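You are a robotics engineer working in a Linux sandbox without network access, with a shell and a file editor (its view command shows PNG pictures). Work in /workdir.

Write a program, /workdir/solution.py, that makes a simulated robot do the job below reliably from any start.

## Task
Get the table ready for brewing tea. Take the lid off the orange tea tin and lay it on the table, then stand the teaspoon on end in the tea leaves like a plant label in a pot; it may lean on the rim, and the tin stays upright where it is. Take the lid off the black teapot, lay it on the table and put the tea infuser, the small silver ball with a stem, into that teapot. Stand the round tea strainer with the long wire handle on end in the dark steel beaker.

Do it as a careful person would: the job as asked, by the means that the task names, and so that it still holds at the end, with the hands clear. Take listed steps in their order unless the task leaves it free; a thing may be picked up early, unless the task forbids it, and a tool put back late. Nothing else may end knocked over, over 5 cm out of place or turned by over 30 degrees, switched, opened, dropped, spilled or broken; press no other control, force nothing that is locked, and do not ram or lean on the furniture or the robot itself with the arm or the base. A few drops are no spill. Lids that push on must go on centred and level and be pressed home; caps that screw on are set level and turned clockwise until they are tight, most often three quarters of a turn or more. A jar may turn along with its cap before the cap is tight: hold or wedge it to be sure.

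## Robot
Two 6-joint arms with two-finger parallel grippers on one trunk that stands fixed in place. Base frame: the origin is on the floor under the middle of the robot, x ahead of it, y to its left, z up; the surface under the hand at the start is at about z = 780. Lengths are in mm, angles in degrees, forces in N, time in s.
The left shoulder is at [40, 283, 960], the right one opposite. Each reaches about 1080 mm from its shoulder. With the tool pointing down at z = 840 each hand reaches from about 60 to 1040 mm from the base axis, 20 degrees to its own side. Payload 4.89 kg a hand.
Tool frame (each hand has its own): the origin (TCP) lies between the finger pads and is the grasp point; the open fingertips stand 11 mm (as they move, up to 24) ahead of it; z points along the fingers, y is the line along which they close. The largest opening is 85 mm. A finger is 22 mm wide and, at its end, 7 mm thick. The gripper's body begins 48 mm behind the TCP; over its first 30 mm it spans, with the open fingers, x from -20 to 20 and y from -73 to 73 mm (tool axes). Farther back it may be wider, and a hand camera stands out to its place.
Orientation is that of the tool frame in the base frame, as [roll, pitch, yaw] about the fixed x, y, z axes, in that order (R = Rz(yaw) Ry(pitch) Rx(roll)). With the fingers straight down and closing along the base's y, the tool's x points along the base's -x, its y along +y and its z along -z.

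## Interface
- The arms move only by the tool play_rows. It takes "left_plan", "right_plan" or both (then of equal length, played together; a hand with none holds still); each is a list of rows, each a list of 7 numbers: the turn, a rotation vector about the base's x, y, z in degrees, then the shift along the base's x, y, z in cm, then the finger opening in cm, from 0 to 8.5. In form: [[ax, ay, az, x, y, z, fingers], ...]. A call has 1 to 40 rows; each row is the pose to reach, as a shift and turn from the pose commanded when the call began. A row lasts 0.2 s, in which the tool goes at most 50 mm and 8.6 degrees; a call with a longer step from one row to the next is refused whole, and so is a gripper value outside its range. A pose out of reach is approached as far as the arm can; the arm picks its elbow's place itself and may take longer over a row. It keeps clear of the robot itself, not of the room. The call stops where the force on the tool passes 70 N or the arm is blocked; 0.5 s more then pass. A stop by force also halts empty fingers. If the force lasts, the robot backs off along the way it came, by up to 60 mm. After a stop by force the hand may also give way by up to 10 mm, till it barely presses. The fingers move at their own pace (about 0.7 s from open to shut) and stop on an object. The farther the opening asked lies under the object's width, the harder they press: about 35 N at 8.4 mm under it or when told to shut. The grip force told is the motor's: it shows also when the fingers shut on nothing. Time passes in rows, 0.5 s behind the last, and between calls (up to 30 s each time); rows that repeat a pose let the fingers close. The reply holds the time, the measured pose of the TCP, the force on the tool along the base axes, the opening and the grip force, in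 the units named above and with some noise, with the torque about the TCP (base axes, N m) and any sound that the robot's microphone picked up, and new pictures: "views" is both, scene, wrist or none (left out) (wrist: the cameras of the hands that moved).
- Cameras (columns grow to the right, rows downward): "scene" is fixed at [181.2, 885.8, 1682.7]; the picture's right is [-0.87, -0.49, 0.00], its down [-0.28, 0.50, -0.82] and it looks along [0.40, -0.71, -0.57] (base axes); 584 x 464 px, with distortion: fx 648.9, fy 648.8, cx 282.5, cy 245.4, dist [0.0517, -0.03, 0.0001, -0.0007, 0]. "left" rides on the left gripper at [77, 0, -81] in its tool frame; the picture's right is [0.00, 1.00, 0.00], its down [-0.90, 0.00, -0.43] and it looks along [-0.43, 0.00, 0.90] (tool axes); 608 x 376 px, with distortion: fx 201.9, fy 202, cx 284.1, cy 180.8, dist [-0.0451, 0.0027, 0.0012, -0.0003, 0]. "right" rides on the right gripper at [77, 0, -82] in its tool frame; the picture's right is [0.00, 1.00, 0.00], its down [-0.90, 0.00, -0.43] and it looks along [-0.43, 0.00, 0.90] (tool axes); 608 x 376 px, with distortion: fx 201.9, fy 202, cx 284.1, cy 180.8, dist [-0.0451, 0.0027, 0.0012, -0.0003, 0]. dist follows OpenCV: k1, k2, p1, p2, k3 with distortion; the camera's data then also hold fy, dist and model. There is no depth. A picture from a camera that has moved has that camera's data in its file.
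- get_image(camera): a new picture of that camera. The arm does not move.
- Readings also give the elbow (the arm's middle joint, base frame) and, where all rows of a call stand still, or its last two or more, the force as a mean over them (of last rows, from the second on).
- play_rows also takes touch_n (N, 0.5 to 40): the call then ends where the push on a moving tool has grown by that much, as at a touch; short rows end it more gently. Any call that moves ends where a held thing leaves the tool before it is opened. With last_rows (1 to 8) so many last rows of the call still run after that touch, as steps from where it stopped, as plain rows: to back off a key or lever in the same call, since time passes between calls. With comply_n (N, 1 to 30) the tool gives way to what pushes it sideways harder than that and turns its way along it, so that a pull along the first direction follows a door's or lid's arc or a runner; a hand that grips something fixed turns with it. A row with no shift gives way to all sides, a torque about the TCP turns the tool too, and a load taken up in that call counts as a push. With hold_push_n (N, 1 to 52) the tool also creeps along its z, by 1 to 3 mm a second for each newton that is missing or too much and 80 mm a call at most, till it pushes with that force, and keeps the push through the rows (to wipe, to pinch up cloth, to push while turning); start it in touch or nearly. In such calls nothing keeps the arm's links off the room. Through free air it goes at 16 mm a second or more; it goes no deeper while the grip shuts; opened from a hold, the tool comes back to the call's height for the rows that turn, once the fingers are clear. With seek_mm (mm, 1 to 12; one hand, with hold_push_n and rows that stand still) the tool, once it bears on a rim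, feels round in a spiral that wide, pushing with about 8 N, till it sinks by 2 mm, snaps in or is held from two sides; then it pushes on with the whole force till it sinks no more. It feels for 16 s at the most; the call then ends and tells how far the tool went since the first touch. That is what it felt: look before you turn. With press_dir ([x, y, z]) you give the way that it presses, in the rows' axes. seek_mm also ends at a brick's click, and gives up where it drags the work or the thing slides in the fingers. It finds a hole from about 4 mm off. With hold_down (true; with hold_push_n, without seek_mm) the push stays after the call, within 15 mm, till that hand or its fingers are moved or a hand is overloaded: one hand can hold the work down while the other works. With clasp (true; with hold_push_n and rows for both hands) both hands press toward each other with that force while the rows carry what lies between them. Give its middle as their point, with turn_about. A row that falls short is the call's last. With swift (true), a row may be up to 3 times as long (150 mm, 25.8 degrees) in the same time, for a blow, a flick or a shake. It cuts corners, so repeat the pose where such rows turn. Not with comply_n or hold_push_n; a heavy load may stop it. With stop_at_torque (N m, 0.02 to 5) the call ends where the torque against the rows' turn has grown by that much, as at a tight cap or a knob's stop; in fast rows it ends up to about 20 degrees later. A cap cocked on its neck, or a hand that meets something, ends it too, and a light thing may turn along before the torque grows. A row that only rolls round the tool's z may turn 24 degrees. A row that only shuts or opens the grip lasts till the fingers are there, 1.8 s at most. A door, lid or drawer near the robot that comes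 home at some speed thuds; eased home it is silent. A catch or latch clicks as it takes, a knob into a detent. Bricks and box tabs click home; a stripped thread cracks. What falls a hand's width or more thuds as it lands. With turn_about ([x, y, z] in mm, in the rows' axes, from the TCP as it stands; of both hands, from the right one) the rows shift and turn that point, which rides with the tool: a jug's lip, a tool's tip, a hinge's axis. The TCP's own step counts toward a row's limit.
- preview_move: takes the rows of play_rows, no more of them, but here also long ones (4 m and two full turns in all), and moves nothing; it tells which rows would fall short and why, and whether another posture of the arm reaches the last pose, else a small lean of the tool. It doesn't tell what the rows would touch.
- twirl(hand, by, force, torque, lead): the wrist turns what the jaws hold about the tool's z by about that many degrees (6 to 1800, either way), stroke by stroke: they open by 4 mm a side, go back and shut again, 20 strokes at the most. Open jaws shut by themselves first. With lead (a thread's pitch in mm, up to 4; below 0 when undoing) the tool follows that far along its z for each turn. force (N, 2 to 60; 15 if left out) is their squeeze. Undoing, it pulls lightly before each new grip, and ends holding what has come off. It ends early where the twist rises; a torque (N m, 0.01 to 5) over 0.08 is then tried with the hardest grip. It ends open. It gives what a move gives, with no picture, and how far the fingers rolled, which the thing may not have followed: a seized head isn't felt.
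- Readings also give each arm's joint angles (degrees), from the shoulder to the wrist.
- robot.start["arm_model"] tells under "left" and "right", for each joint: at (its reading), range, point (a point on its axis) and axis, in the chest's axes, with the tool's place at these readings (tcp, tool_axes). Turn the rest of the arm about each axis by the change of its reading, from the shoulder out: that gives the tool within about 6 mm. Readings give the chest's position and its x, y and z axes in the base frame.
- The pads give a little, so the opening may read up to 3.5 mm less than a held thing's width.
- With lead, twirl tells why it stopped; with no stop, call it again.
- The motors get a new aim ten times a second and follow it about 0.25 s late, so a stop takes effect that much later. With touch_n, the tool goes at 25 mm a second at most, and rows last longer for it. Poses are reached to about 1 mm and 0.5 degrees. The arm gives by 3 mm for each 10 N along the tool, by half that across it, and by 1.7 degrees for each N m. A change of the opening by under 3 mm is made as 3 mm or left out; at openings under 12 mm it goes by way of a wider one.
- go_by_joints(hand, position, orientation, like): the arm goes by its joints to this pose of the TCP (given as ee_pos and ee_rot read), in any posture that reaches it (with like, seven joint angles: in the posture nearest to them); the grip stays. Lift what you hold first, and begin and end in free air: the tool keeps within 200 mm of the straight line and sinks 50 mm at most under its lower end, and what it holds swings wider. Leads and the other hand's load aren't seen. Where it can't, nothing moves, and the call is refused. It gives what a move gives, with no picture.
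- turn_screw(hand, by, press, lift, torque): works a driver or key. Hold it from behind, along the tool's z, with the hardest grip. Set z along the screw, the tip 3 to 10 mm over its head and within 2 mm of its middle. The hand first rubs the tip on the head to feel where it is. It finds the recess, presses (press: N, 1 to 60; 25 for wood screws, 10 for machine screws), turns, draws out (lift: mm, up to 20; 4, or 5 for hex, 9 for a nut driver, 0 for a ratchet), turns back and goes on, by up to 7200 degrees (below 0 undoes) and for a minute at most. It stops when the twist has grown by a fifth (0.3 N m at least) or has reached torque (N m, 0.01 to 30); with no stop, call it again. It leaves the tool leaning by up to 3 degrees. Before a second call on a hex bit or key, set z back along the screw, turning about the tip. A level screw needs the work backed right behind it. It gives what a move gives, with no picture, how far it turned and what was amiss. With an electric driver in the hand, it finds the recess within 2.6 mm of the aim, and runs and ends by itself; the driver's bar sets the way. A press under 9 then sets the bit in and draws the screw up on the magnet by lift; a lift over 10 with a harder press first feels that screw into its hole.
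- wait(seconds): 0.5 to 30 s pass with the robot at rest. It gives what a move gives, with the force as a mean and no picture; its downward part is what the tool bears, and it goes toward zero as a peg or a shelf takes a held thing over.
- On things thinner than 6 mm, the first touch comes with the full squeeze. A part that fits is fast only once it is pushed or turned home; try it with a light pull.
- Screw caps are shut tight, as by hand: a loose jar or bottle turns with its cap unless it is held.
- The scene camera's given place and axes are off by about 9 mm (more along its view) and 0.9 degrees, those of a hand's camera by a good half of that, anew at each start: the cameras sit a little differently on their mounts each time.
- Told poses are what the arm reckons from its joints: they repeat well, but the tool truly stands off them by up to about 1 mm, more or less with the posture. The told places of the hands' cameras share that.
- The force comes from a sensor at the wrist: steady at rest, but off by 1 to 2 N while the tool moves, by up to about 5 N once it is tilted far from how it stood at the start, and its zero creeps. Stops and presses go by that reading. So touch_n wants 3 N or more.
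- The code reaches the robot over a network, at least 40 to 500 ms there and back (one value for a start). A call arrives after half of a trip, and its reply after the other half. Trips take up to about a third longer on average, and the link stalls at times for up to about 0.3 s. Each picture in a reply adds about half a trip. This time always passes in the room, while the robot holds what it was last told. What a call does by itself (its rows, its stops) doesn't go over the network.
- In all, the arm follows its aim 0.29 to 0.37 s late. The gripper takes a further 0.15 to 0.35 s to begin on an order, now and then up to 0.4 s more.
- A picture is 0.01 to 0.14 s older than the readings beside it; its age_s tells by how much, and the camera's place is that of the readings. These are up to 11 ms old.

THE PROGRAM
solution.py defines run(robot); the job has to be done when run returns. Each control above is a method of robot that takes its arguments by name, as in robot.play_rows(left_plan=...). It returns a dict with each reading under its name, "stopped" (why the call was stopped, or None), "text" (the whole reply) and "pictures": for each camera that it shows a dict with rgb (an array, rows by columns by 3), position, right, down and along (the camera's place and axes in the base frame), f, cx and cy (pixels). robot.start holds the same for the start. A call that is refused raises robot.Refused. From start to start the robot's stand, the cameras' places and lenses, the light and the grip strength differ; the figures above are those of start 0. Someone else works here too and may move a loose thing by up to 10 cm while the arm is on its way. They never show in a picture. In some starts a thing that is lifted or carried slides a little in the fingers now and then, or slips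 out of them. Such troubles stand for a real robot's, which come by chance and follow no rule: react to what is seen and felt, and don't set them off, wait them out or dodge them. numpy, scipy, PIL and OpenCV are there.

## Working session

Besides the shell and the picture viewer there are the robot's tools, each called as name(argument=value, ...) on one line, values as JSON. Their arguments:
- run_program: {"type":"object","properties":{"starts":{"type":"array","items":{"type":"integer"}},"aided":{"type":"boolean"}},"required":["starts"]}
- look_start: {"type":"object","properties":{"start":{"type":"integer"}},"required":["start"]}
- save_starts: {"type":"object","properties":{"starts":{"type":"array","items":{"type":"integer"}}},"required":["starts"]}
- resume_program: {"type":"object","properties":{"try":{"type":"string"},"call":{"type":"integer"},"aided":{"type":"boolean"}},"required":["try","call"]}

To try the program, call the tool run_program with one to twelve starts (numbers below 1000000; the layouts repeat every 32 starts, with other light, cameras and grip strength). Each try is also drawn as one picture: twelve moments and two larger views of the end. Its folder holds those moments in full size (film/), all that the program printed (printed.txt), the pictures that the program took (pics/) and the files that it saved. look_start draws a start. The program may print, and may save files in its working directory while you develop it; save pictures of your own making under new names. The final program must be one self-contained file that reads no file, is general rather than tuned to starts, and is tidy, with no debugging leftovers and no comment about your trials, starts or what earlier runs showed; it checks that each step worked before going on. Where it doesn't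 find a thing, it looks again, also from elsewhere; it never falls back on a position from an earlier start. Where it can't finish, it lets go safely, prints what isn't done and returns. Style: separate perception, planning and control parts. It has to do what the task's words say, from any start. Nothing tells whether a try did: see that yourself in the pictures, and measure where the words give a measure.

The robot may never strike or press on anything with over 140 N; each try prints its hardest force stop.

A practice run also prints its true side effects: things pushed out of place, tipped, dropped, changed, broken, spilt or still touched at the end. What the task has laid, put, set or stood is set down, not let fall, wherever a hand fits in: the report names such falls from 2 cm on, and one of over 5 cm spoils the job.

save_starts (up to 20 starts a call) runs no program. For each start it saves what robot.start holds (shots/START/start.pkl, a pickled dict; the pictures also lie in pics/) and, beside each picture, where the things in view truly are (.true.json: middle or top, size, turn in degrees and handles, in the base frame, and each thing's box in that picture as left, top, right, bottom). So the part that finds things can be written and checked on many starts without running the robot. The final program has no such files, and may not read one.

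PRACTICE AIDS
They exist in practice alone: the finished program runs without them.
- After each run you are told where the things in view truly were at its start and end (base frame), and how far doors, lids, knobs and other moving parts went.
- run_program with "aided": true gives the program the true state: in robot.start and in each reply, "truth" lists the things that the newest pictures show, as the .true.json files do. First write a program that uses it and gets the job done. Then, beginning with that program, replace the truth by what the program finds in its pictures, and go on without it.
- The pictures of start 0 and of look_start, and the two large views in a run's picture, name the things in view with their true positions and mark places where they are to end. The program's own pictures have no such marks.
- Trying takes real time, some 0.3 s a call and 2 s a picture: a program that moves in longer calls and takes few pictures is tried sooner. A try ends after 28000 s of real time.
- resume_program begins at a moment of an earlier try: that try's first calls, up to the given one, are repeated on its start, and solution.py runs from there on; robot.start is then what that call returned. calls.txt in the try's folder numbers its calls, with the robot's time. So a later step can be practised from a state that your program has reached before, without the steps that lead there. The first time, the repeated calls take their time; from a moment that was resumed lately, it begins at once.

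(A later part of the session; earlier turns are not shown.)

View /workdir/dev/z.png

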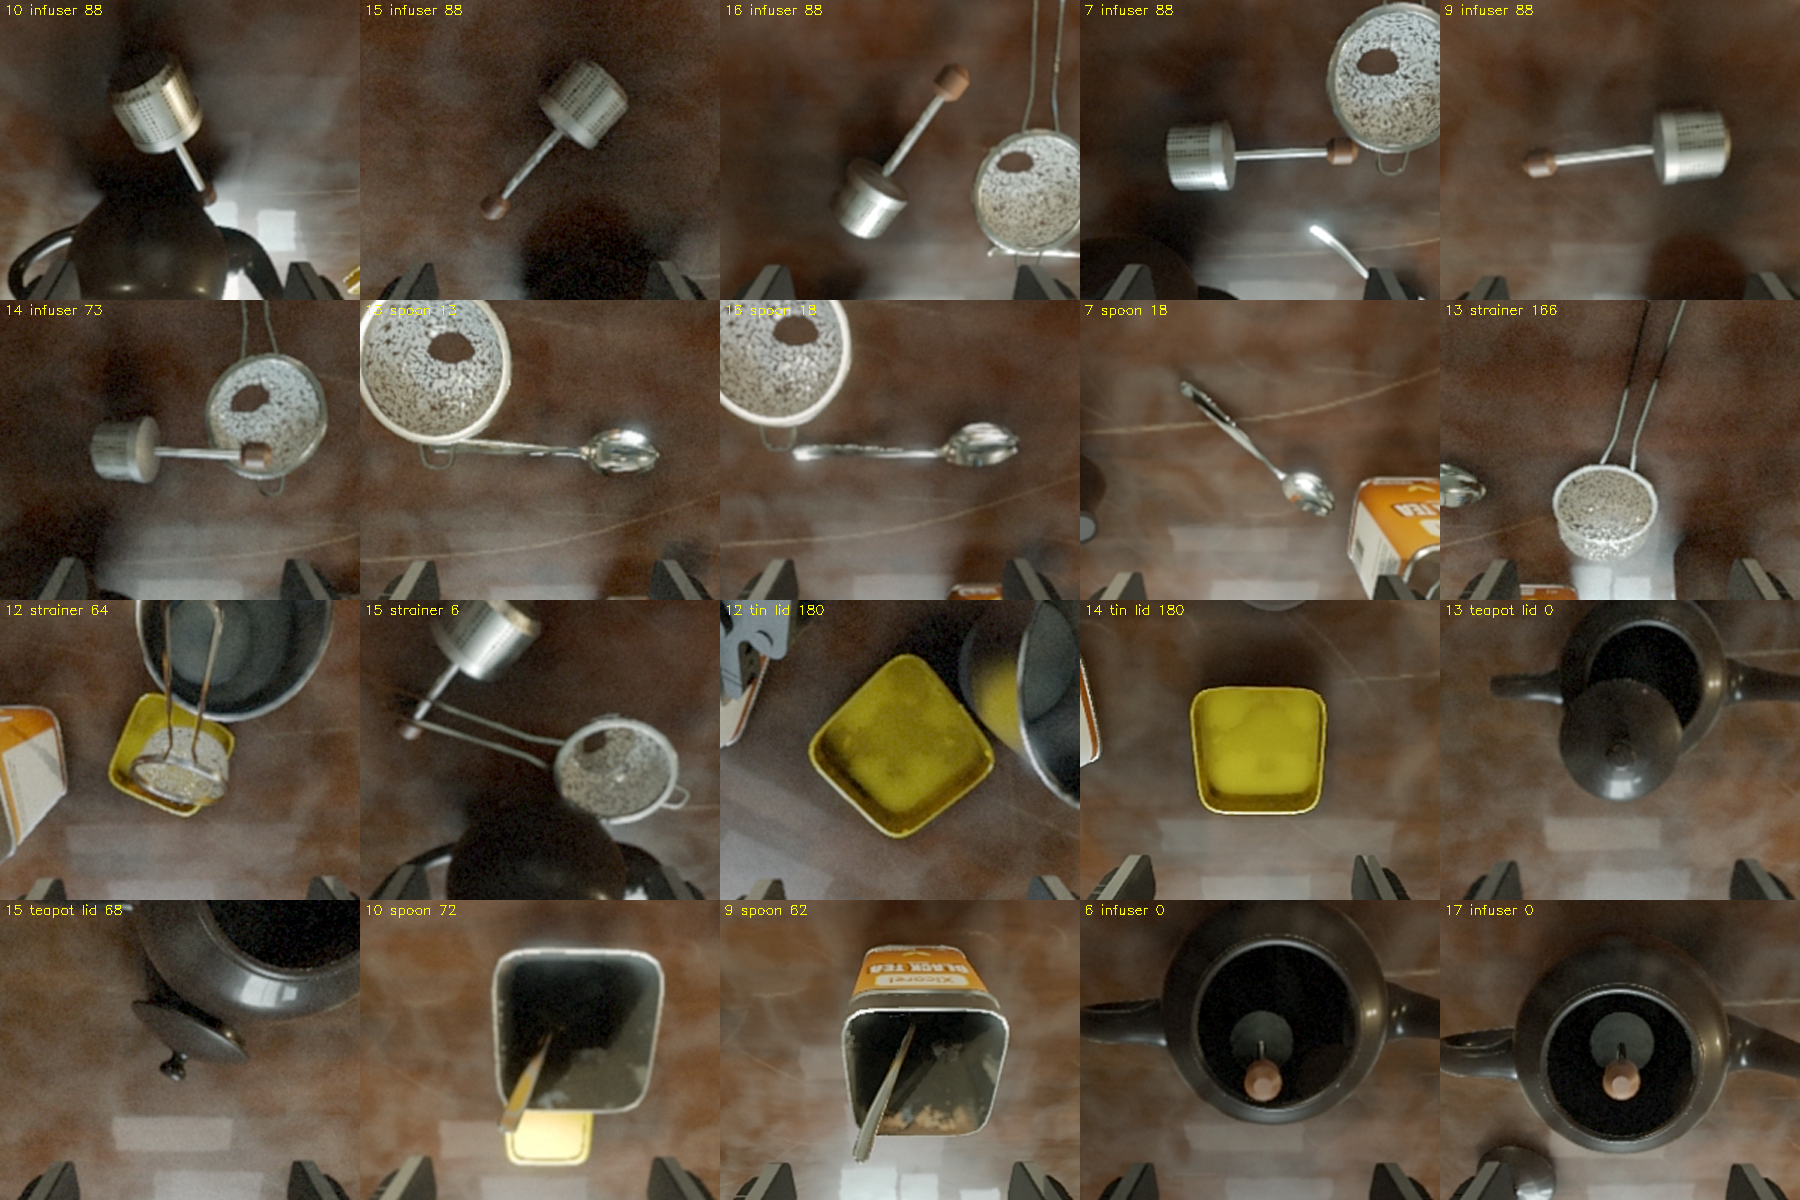

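```bash
cd /workdir/dev && ls -la . src && cat src/10_geometry.py src/20_camera.py
```

```text
.:
total 21928
drwxr-xr-x 3 agent agent    4096 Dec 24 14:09 .
drwxr-xr-x 7 agent agent    4096 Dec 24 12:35 ..
-rw-r--r-- 1 agent agent    3598 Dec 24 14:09 cal.pkl
-rw-r--r-- 1 agent agent    1957 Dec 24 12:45 common.py
-rw-r--r-- 1 agent agent     528 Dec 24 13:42 data.py
-rw-r--r-- 1 agent agent     649 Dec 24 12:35 e1.py
-rw-r--r-- 1 agent agent    1709 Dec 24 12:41 e2.py
-rw-r--r-- 1 agent agent    1405 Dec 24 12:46 e3.py
-rw-r--r-- 1 agent agent    1846 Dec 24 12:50 e4.py
-rw-r--r-- 1 agent agent    3436 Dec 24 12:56 e5.py
-rw-r--r-- 1 agent agent    2643 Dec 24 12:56 explib.py
-rw-r--r-- 1 agent agent    2320 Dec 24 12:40 kin.py
-rw-r--r-- 1 agent agent    1082 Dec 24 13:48 lib.py
-rw-r--r-- 1 agent agent 4385183 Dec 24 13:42 m0.png
-rw-r--r-- 1 agent agent 5196771 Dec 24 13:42 m1.png
-rw-r--r-- 1 agent agent 5747422 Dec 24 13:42 m2.png
-rw-r--r-- 1 agent agent 3983324 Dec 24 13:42 m3.png
-rw-r--r-- 1 agent agent     381 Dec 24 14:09 mkcal.py
-rw-r--r-- 1 agent agent     690 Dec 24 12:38 mont.py
drwxr-xr-x 2 agent agent    4096 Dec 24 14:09 src
-rw-r--r-- 1 agent agent    2781 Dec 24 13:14 stub_20.py
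-rw-r--r-- 1 agent agent    8003 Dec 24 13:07 stub_60.py
-rw-r--r-- 1 agent agent    2177 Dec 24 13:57 stub_drop.py
-rw-r--r-- 1 agent agent     767 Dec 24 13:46 t_cal.py
-rw-r--r-- 1 agent agent    1080 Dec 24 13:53 t_global.py
-rw-r--r-- 1 agent agent    1750 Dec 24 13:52 t_local.py
-rw-r--r-- 1 agent agent    1143 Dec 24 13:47 t_maps.py
-rw-r--r-- 1 agent agent    3342 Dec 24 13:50 t_tune.py
-rw-r--r-- 1 agent agent    1572 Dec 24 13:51 t_tune2.py
-rw-r--r-- 1 agent agent 3018981 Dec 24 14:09 z.png
-rw-r--r-- 1 agent agent     852 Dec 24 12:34 zoom.py

src:
total 60
drwxr-xr-x 2 agent agent  4096 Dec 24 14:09 .
drwxr-xr-x 3 agent agent  4096 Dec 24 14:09 ..
-rw-r--r-- 1 agent agent  2934 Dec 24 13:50 10_geometry.py
-rw-r--r-- 1 agent agent  6997 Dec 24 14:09 20_camera.py
-rw-r--r-- 1 agent agent  9209 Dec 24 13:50 25_match.py
-rw-r--r-- 1 agent agent  2749 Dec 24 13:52 30_things.py
-rw-r--r-- 1 agent agent 16584 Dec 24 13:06 40_planning.py
-rw-r--r-- 1 agent agent  2827 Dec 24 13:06 50_control.py
"""Sets the table for brewing tea with a two-armed robot.

Parts: geometry, perception (what lies where), planning (which poses and
paths are free), control (rows for the arms) and the job itself.
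Lengths are in mm and angles in degrees; poses are in the base frame.
"""
from collections import namedtuple
from itertools import combinations

import cv2
import numpy as np
from scipy.ndimage import maximum_filter
from scipy.optimize import least_squares
from scipy.spatial.transform import Rotation

# =============================================================================
# Geometry
# =============================================================================

TABLE = 780.0
UP = np.array([0.0, 0.0, 1.0])
HANDS = ("left", "right")


class Trouble(Exception):
    """A step did not go as planned; the message says how."""


def vec(x, y, z):
    return np.array([x, y, z], float)


def unit(v):
    return v / np.linalg.norm(v, axis=-1, keepdims=True)


def turn(axis, degrees):
    """The rotation by so many degrees about an axis."""
    return Rotation.from_rotvec(np.radians(degrees) * unit(np.asarray(axis, float))).as_matrix()


def turn_vector(R):
    return Rotation.from_matrix(R).as_rotvec(degrees=True)


def level(heading):
    """The horizontal direction with this heading."""
    return vec(np.cos(np.radians(heading)), np.sin(np.radians(heading)), 0)


def heading_of(v):
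    return float(np.degrees(np.arctan2(v[1], v[0])))


class Pose(namedtuple("Pose", "p R")):
    """A frame: its origin p and its axes, the columns of R."""

    def __matmul__(self, other):
        return Pose(self.p + self.R @ other.p, self.R @ other.R)

    def inverse(self):
        return Pose(-self.R.T @ self.p, self.R.T)

    def at(self, points):
        """Where points given in this frame lie."""
        return self.p + np.asarray(points, float) @ self.R.T

    def shifted(self, by):
        return Pose(self.p + by, self.R)

    def turned(self, R, about):
        return Pose(about + R @ (self.p - about), R @ self.R)

    def backed(self, by):
        """Drawn back along its own z."""
        return self.shifted(-by * self.R[:, 2])

    @property
    def yaw(self):
        return heading_of(self.R[:, 0])


def standing(x, y, yaw=0.0, height=0.0):
    """The frame of a thing that stands upright at some height over the table."""
    return Pose(vec(x, y, TABLE + height), turn(UP, yaw))


def aimed(heading, slope):
    """Tool axes that point along heading and down by slope, the camera underneath.

    Past a slope of 90 the tool points back, toward its camera's side.
    """
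    z = level(heading) * np.cos(np.radians(slope)) - UP * np.sin(np.radians(slope))
    y = level(heading + 90)
    return np.column_stack([np.cross(y, z), y, z])


def fingertip(opening):
    """How far the fingertips stand ahead of the TCP at this opening."""
    return float(np.sqrt(57.15 ** 2 - (opening / 2 - 5.2) ** 2) - 32.6)


# =============================================================================
# Perception: pictures and the cameras' mounts
# =============================================================================

def blurred(image, sigma):
    return cv2.GaussianBlur(image, (0, 0), sigma)


def gripper_hulls(opening):
    """Convex pieces that cover the gripper, as corners in the tool frame."""
    half, tip = opening / 2, fingertip(opening)
    finger = [(half, tip), (half + 9, tip), (half + 17, tip - 20), (half + 17, tip - 38),
              (half, tip - 38)]
    links = [(half + 7, tip - 36), (half + 30, tip - 42), (half + 33, tip - 50), (66, -72),
             (12, -72), (half + 4, tip - 48)]
    palm = [(0, -50), (30, -50), (30, -70), (0, -70)]
    return [np.array([(x, side * y, z) for x in (-depth, depth) for y, z in outline])
            for side in (-1, 1) for outline, depth in ((finger, 11), (links, 14), (palm, 20))]


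class View:
    """A picture of a hand's camera, with the place that it was taken from."""

    def __init__(self, picture, tool, opening):
        self.rgb = np.asarray(picture["rgb"], np.float32) / 255
        self.size = self.rgb.shape[1], self.rgb.shape[0]
        self.lens = np.array([[picture["f"], 0, picture["cx"]],
                              [0, picture.get("fy", picture["f"]), picture["cy"]], [0, 0, 1]])
        self.distortion = np.array(picture.get("dist", np.zeros(5)), float)
        axes = np.column_stack([picture[axis] for axis in ("right", "down", "along")])
        self.told = Pose(np.array(picture["position"], float), Rotation.from_matrix(axes).as_matrix())
        self.tool, self.opening = tool, opening
        self.mount(np.zeros(6), margin=14)

    def corrected(self, error):
        """The camera's pose given its mount's error: a shift and a turn in its own axes."""
        return self.told @ Pose(error[:3], Rotation.from_rotvec(error[3:], degrees=True).as_matrix())

    def mount(self, error, margin=3):
        """Takes the mount's error into account and marks what the gripper leaves clear."""
        self.camera = self.corrected(error)
        covered = np.zeros(self.rgb.shape[:2], np.uint8)
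        for hull in gripper_hulls(self.opening):
            corners = np.column_stack(self.project(self.tool.at(hull), reach=np.inf))
            cv2.fillConvexPoly(covered, cv2.convexHull(corners.round().astype(np.int32)), 1)
        covered = cv2.dilate(covered, np.ones((2 * margin + 1, 2 * margin + 1), np.uint8))
        covered[:2], covered[-2:], covered[:, :2], covered[:, -2:] = 1, 1, 1, 1
        self.clear = (1 - covered).astype(np.float32)
        self.maps = {}

    def pixels(self, local, reach=2.3):
        """Columns and rows of points given in the camera's axes; far out if they are not in view."""
        depth = np.maximum(local[..., 2], 1e-3)
        x, y = local[..., 0] / depth, local[..., 1] / depth
        square = x * x + y * y
        hidden = square > reach ** 2
        square = np.minimum(square, 5.3)
        k1, k2, p1, p2, k3 = map(float, self.distortion)
        (fx, _, cx), (_, fy, cy) = self.lens[:2].tolist()
        gain = 1 + square * (k1 + square * (k2 + square * k3)) + 2 * (p1 * y + p2 * x)
        return (np.where(hidden, -99, fx * (x * gain + p2 * square) + cx).astype(np.float32),
                np.where(hidden, -99, fy * (y * gain + p1 * square) + cy).astype(np.float32))

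    def project(self, points, reach=2.3):
        return self.pixels((points - self.camera.p) @ self.camera.R, reach)

    def sample(self, image, points):
        """An image's values where a grid of points is seen; zero outside the picture."""
        return cv2.remap(image, *self.project(points), cv2.INTER_LINEAR)


def table_grid(centre, reach, step):
    """Points of the table in a square about a centre; x grows with the row, y with the column."""
    steps = np.arange(-reach, reach + step / 2, step)
    x, y = np.meshgrid(centre[0] + steps, centre[1] + steps, indexing="ij")
    return np.stack([x, y, np.full_like(x, TABLE)], -1)


def wood_grain(view, grid):
    """The table's grain as seen from straight above, and where the view shows it."""
    shade = np.log(blurred(view.rgb, 0.7) + 0.02) @ np.float32([0.3, 0.4, 0.3])
    flat = view.sample(shade, grid)
    steep = unit(view.camera.p - grid)[..., 2] > 0.6
    shown = steep & (view.sample(view.clear, grid) > 0.99)
    return np.clip(blurred(flat, 1.0) - blurred(flat, 4.0), -0.08, 0.08), shown


def grain_matches(first, second, grid, size=16, reach=9):
    """Pairs of table points that show the same grain in two flattened views."""
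    (one, one_shown), (two, two_shown) = first, second
    step, wide, pairs = grid[1, 0, 0] - grid[0, 0, 0], size + reach, []
    for row in range(wide, grid.shape[0] - wide, size):
        for column in range(wide, grid.shape[1] - wide, size):
            patch = np.s_[row - size:row + size + 1, column - size:column + size + 1]
            window = np.s_[row - wide:row + wide + 1, column - wide:column + wide + 1]
            if not (one_shown[patch].all() and two_shown[window].all()):
                continue
            fit = cv2.matchTemplate(two[window], one[patch], cv2.TM_CCOEFF_NORMED)
            peak = np.array(np.unravel_index(fit.argmax(), fit.shape))
            if fit.max() < 0.55 or peak.min() == 0 or peak.max() == 2 * reach:
                continue
            near = fit[peak[0] - 1:peak[0] + 2, peak[1] - 1:peak[1] + 2]
            fine = [(a - c) / (2 * (a - 2 * b + c)) for a, b, c in (near[:, 1], near[1])]
            shift = (peak - reach + fine) * step
            pairs.append((grid[row, column], grid[row, column] + (*shift, 0)))
    return np.array(pairs).reshape(-1, 2, 3)


def calibrate(views):
    """The error of a camera's mount: the one with which its views agree on the table's grain."""
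    grid = table_grid(np.mean([view.camera.p for view in views], axis=0), 440, 2.0)
    error, spread = np.zeros(6), np.array([3, 3, 6, 0.35, 0.35, 0.35])
    for reach in (9, 4):
        grains, rays = [wood_grain(view, grid) for view in views], []
        for a, b in combinations(range(len(views)), 2):
            pairs = grain_matches(grains[a], grains[b], grid, reach=reach)
            rays.append([(views[k], views[k].camera.inverse().at(pairs[:, end]))
                         for end, k in enumerate((a, b))])

        def landing(view, ray, error):
            camera = view.corrected(error)
            way = ray @ camera.R.T
            return camera.p[:2] + way[:, :2] * (TABLE - camera.p[2]) / way[:, 2:]

        def misfit(error):
            apart = [(landing(*a, error) - landing(*b, error)).ravel() for a, b in rays]
            return np.concatenate(apart + [error / spread / 2])

        for scale in (3.0, 0.6):
            error = least_squares(misfit, error, loss="cauchy", f_scale=scale, x_scale=spread).x
        for view in views:
            view.mount(error)
    return error, int((np.abs(misfit(error)) < 1).sum() // 2)
```

```bash
cd /workdir/dev && cat src/25_match.py src/30_things.py
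```

```text
# =============================================================================
# Perception: matching a thing's outline and colours to pictures
# =============================================================================

def ramp(value, zero, one):
    return np.clip((value - zero) / (one - zero), 0, 1)


def edge_map(view):
    """Per pixel, how clearly an edge or a thin line runs there: (cos 2a, sin 2a) times 0 to 1."""
    red, green, blue = np.moveaxis(blurred(view.rgb, 0.8), 2, 0)
    shades = np.log(np.dstack([red + 0.06, green + 0.05, blue + 0.1]))
    across, down = (cv2.Sobel(shades, cv2.CV_32F, *order) for order in ((1, 0), (0, 1)))
    tensor = blurred(np.dstack([(down * down - across * across).sum(2), (-2 * across * down).sum(2),
                                (down * down + across * across).sum(2)]), 0.8)
    faint = 12 * np.median(tensor[..., 2][view.clear > 0])
    return tensor[..., :2] / (tensor[..., 2:] + faint)


def colour_map(view, colour):
    """Per pixel, how much it has a colour, from 0 to 1."""
    rgb = blurred(view.rgb, 1.0)
    red, green, blue = np.moveaxis(np.log(rgb + 0.015), 2, 0)
    light = green - np.median(green[view.clear > 0])
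    neutral = ramp(red - green, 0.2, 0.08) * ramp(green - blue, 0.55, 0.3)
    if colour == "gold":
        gold = ramp(green - blue, 0.5, 0.9) * ramp(red - green, 0.32, 0.2) * ramp(light, 0, 0.4)
        return np.maximum(gold, 0.7 * ramp(rgb[..., 1], 0.8, 0.95))
    return {"steel": neutral * ramp(light, -0.2, 0.3), "grey": neutral,
            "dark": ramp(light, 0, -0.6), "black": ramp(light, -0.8, -1.4)}[colour]


def evidence(view, kind, sigma):
    """A map ("edge" or a colour) blurred by sigma pixels; its last layer is the visibility."""
    grade = max(0, int(round(2 * np.log2(max(sigma, 0.1)) + 2)))
    if (kind, grade) not in view.maps:
        if grade:
            found = blurred(evidence(view, kind, 0), 2 ** (grade / 2 - 1))
        else:
            values = edge_map(view) if kind == "edge" else colour_map(view, kind)
            found = np.dstack([values, np.ones_like(view.clear)]) * view.clear[..., None]
        view.maps[kind, grade] = found.astype(np.float32)
    return view.maps[kind, grade]


def line(points, weight=1.0, outward=False):
    """Samples along a polyline: rows of place, direction, facing and weight.

    An outward line runs anticlockwise round a wall and shows only from outside.
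    """
    points = np.asarray(points, float)
    along = np.r_[0, np.cumsum(np.linalg.norm(np.diff(points, axis=0), axis=1))]
    stations = np.linspace(0, along[-1], max(2, int(along[-1] / 4)) + 1)
    ends = np.column_stack([np.interp(stations, along, column) for column in points.T])
    way = unit(np.diff(ends, axis=0))
    middles = (stations[1:] + stations[:-1]) / 2
    places = np.column_stack([np.interp(middles, along, column) for column in points.T])
    return np.column_stack([places, way, np.cross(way, UP) * outward, np.full(len(way), weight)])


def oval(radius, height, x=0.0, width=None, count=48):
    angles = np.linspace(0, 2 * np.pi, count + 1)
    return np.column_stack([x + radius * np.cos(angles), (width or radius) * np.sin(angles),
                            np.full(count + 1, height)])


def rounded_square(half, corner, height):
    arc = oval(corner, height, count=24)[:7] + (half - corner, half - corner, 0)
    points = np.vstack([arc @ turn(UP, quarter * 90).T for quarter in range(4)])
    return np.vstack([points, points[:1]])


def mirrored(points):
    return np.array(points, float) * (1, -1, 1)


class Look:
    """How a thing looks, in its own frame: its lines, its round bodies and its colour."""

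    def __init__(self, lines, colour, spots, globes=(), weight=0.3):
        self.lines = np.vstack(lines).astype(np.float32)
        self.colour, self.spots, self.weight = colour, np.array(spots, np.float32), weight
        self.globes = [(np.float32(centre), np.float32(radii), part) for centre, radii, part in globes]
        self.extent = np.sqrt((self.lines[:, :2] ** 2).sum(axis=1).mean())

    def outline(self, eyes, stride):
        """Places, directions and weights of the line samples as seen from eyes (its own frame)."""
        lines, count = self.lines[::stride], len(eyes)
        facing = eyes @ lines[:, 6:9].T >= (lines[:, :3] * lines[:, 6:9]).sum(axis=1)
        parts = [(np.broadcast_to(lines[:, :3], (count, len(lines), 3)),
                  np.broadcast_to(lines[:, 3:6], (count, len(lines), 3)), facing * lines[:, 9])]
        for centre, radii, weight in self.globes:
            eye = ((eyes - centre) / radii)[:, None]
            nearness = np.minimum(1 / (eye * eye).sum(axis=2, keepdims=True), 1)
            u = unit(np.cross(eye, np.float32([0.6, 0.8, 0.0]) + 1e-3))
            v = unit(np.cross(eye, u))
            samples = max(6, int(1.5 * radii[0] / stride))
            angles = np.linspace(0, 2 * np.pi, samples, False, dtype=np.float32)[:, None]
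            rim = eye * nearness + np.sqrt(1 - nearness) * (u * np.cos(angles) + v * np.sin(angles))
            parts.append((centre + rim * radii, (v * np.cos(angles) - u * np.sin(angles)) * radii,
                          np.full((count, samples), weight, np.float32)))
        return [np.concatenate(column, axis=1) for column in zip(*parts)]

    def fit(self, views, places, turns, slack=0.0):
        """How well each of some poses agrees with the views, up to 1; slack (mm) blurs them."""
        sums = np.zeros((4, len(places)))
        stride = max(1, int(slack / 2))
        for view in views:
            origins = ((places - view.camera.p) @ view.camera.R).astype(np.float32)
            axes = (turns.transpose(0, 2, 1) @ view.camera.R).astype(np.float32)
            distance = np.linalg.norm(origins + self.spots.mean(axis=0) @ axes, axis=1)
            trust = np.minimum(1, 280 / distance) ** 2
            sigma = 0.4 * slack * view.lens[0, 0] / np.percentile(distance, 30)
            points, ways, weights = self.outline(-(axes @ origins[..., None])[..., 0], stride)
            local, ways = origins[:, None] + points @ axes, ways @ axes
            du, dv = (ways[..., k] * local[..., 2] - local[..., k] * ways[..., 2] for k in (0, 1))
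            seen = cv2.remap(evidence(view, "edge", sigma), *view.pixels(local), cv2.INTER_LINEAR)
            agree = seen[..., 0] * (du * du - dv * dv) + seen[..., 1] * 2 * du * dv
            agree /= du * du + dv * dv + 1e-3
            weights = weights * (trust / weights.sum(axis=1))[:, None]
            spots = cv2.remap(evidence(view, self.colour, sigma),
                              *view.pixels(origins[:, None] + self.spots @ axes), cv2.INTER_LINEAR)
            sums += [(weights * agree).sum(axis=1), (weights * seen[..., 2]).sum(axis=1),
                     *(trust * spots.mean(axis=1).T)]
        edges, colours = sums[0::2] / (sums[1::2] + 0.12)
        return edges * (1 - self.weight + self.weight * colours) + 0.1 * colours * np.minimum(sums[1], 1)


Match = namedtuple("Match", "fit pose")


def search(look, views, frame, rest, shifts, turns, allowed=None):
    """The poses of a thing that agree best with the views, the best first.

    The thing may be off its pose rest, given in a frame, by up to shifts along
    and turns about that frame's axes. allowed(places) rules places out.
    """
    limits = np.array([*shifts, *turns], float)
    per_mm = np.repeat([1, np.degrees(1 / max(look.extent, 20))], 3)
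    slack = float(np.clip((limits / per_mm).max() / 2.5, 1.5, 8))

    def posed(offsets):
        R = frame.R @ Rotation.from_rotvec(offsets[:, 3:], degrees=True).as_matrix()
        return frame.at(offsets[:, :3]) + R @ rest.p, R @ rest.R

    def fits(offsets, slack):
        found = np.full(len(offsets), -1.0)
        for first in range(0, len(offsets), 4000):
            places, R = posed(offsets[first:first + 4000])
            good = np.flatnonzero(allowed(places) if allowed else np.ones(len(places)))
            if len(good):
                found[first + good] = look.fit(views, places[good], R[good], slack)
        return found

    def lattice(axes):
        return np.stack(np.meshgrid(*axes, indexing="ij"), -1)

    grid = lattice([np.linspace(-limit, limit, 2 * int(np.ceil(limit / step)) + 1)
                    for limit, step in zip(limits, slack * per_mm)])
    found = fits(grid.reshape(-1, 6), slack).reshape(grid.shape[:-1])
    peaks = (found == maximum_filter(found, 3)) & (found > -1)
    offsets = grid[peaks][np.argsort(-found[peaks])[:40]]
    moves = lattice([(-1, 0, 1) if limit else (0,) for limit in limits]).reshape(-1, 6) * per_mm
    while len(offsets) and slack > 0.3:
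        slack /= 2
        for _ in range(2):
            tried = np.clip(offsets[:, None] + slack * moves, -limits, limits)
            found = fits(tried.reshape(-1, 6), slack).reshape(len(offsets), -1)
            offsets, found = tried[np.arange(len(tried)), found.argmax(axis=1)], found.max(axis=1)
        order = np.argsort(-found)[:max(3, len(offsets) // 2)]
        offsets, found = offsets[order], found[order]
    return [Match(float(fit), Pose(p, R)) for fit, p, R in zip(found, *posed(offsets))] if len(offsets) else []


# =============================================================================
# The things: how they look and how much room they take
# =============================================================================
# A thing's frame lies under its middle when it rests the usual way up; x points
# toward its bowl or spout.

STRAINER_PLANE = Pose(vec(0, 0, 24.3), turn((0, 1, 0), -14))


def both_sides(points, weight=1.0):
    return [line(points, weight), line(mirrored(points), weight)]


def disc(radius, height, x=0.0):
    return np.vstack([oval(radius, height, x, count=6)[1:], (x, 0, height)])


def tin_look(*top):
    walls = [line(rounded_square(37.2, 14.5, 2), 0.6, outward=True),
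             line(rounded_square(36, 15, 93), 0.4, outward=True)]
    return [*top, *walls]


def lid_look(base):
    return [line(rounded_square(38, 14.5, base + 17)),
            line(rounded_square(38.3, 15, base + 2), outward=True)]


def teapot_look(*top):
    arc = np.radians(np.linspace(70, 260, 20))
    handle = np.column_stack([-72.5 + 35.5 * np.cos(arc), np.full(20, 5.5), 59 + 27 * np.sin(arc)])
    return [*top, *both_sides(handle, 0.6), *both_sides([(84, 12, 48), (107, 7.5, 96)])]


TEAPOT_BODY = [((0, 0, 54), (61.5, 61.5, 60), 1.0)]
LOOKS = {
    "shut tin": Look(tin_look(*lid_look(98)), "gold", disc(24, 115), weight=0.6),
    "tin": Look(tin_look(line(rounded_square(36, 15, 113))), "grey", disc(22, 113)),
    "tin lid": Look(lid_look(0), "gold", disc(24, 17), weight=0.6),
    "shut teapot": Look(teapot_look(line(oval(40.4, 106.7), 0.6), line(oval(8.5, 128.7), 1.5)),
                        "dark", disc(40, 80), TEAPOT_BODY, weight=0.5),
    "teapot": Look(teapot_look(line(oval(34.9, 104.6), 2.0)), "black", disc(24, 104), TEAPOT_BODY),
    "teapot lid": Look([line(oval(38.7, 7.6)), line(oval(8.5, 30.7))], "dark", disc(24, 14)),
    "beaker": Look([line(oval(36.8, 102.5))], "grey", disc(24, 102), weight=0.5),
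    "infuser": Look([line(oval(21.8, 34.5)), line(oval(4.9, 111.8), 0.7), line(oval(8.7, 106.6), 0.7),
                     line([(0, 0, 36), (0, 0, 90)], 0.5)], "steel", disc(13, 34.5), weight=0.5),
    "strainer": Look([line(STRAINER_PLANE.at(oval(36.4, 0, 46.9))),
                      *both_sides(STRAINER_PLANE.at([(-96.5, 0, 0), (-96, 4, 0), (-92, 7.7, 0),
                                                     (-6, 6.2, 0), (10, 9.5, 0)]), 0.7)],
                     "steel", STRAINER_PLANE.at(disc(20, -3, 47)), weight=0.5),
    "spoon": Look([line(oval(21.3, 12, 47, 14.9)),
                   *both_sides([(-69, 0, 3), (-66, 4.7, 2), (-35, 4, 5), (24, 2.7, 14)])],
                  "grey", [(-58, 0, 3), (-20, 0, 7), (36, 0, 9), (48, 6, 9), (48, -6, 9), (60, 0, 9)],
                  weight=0.5),
}
```

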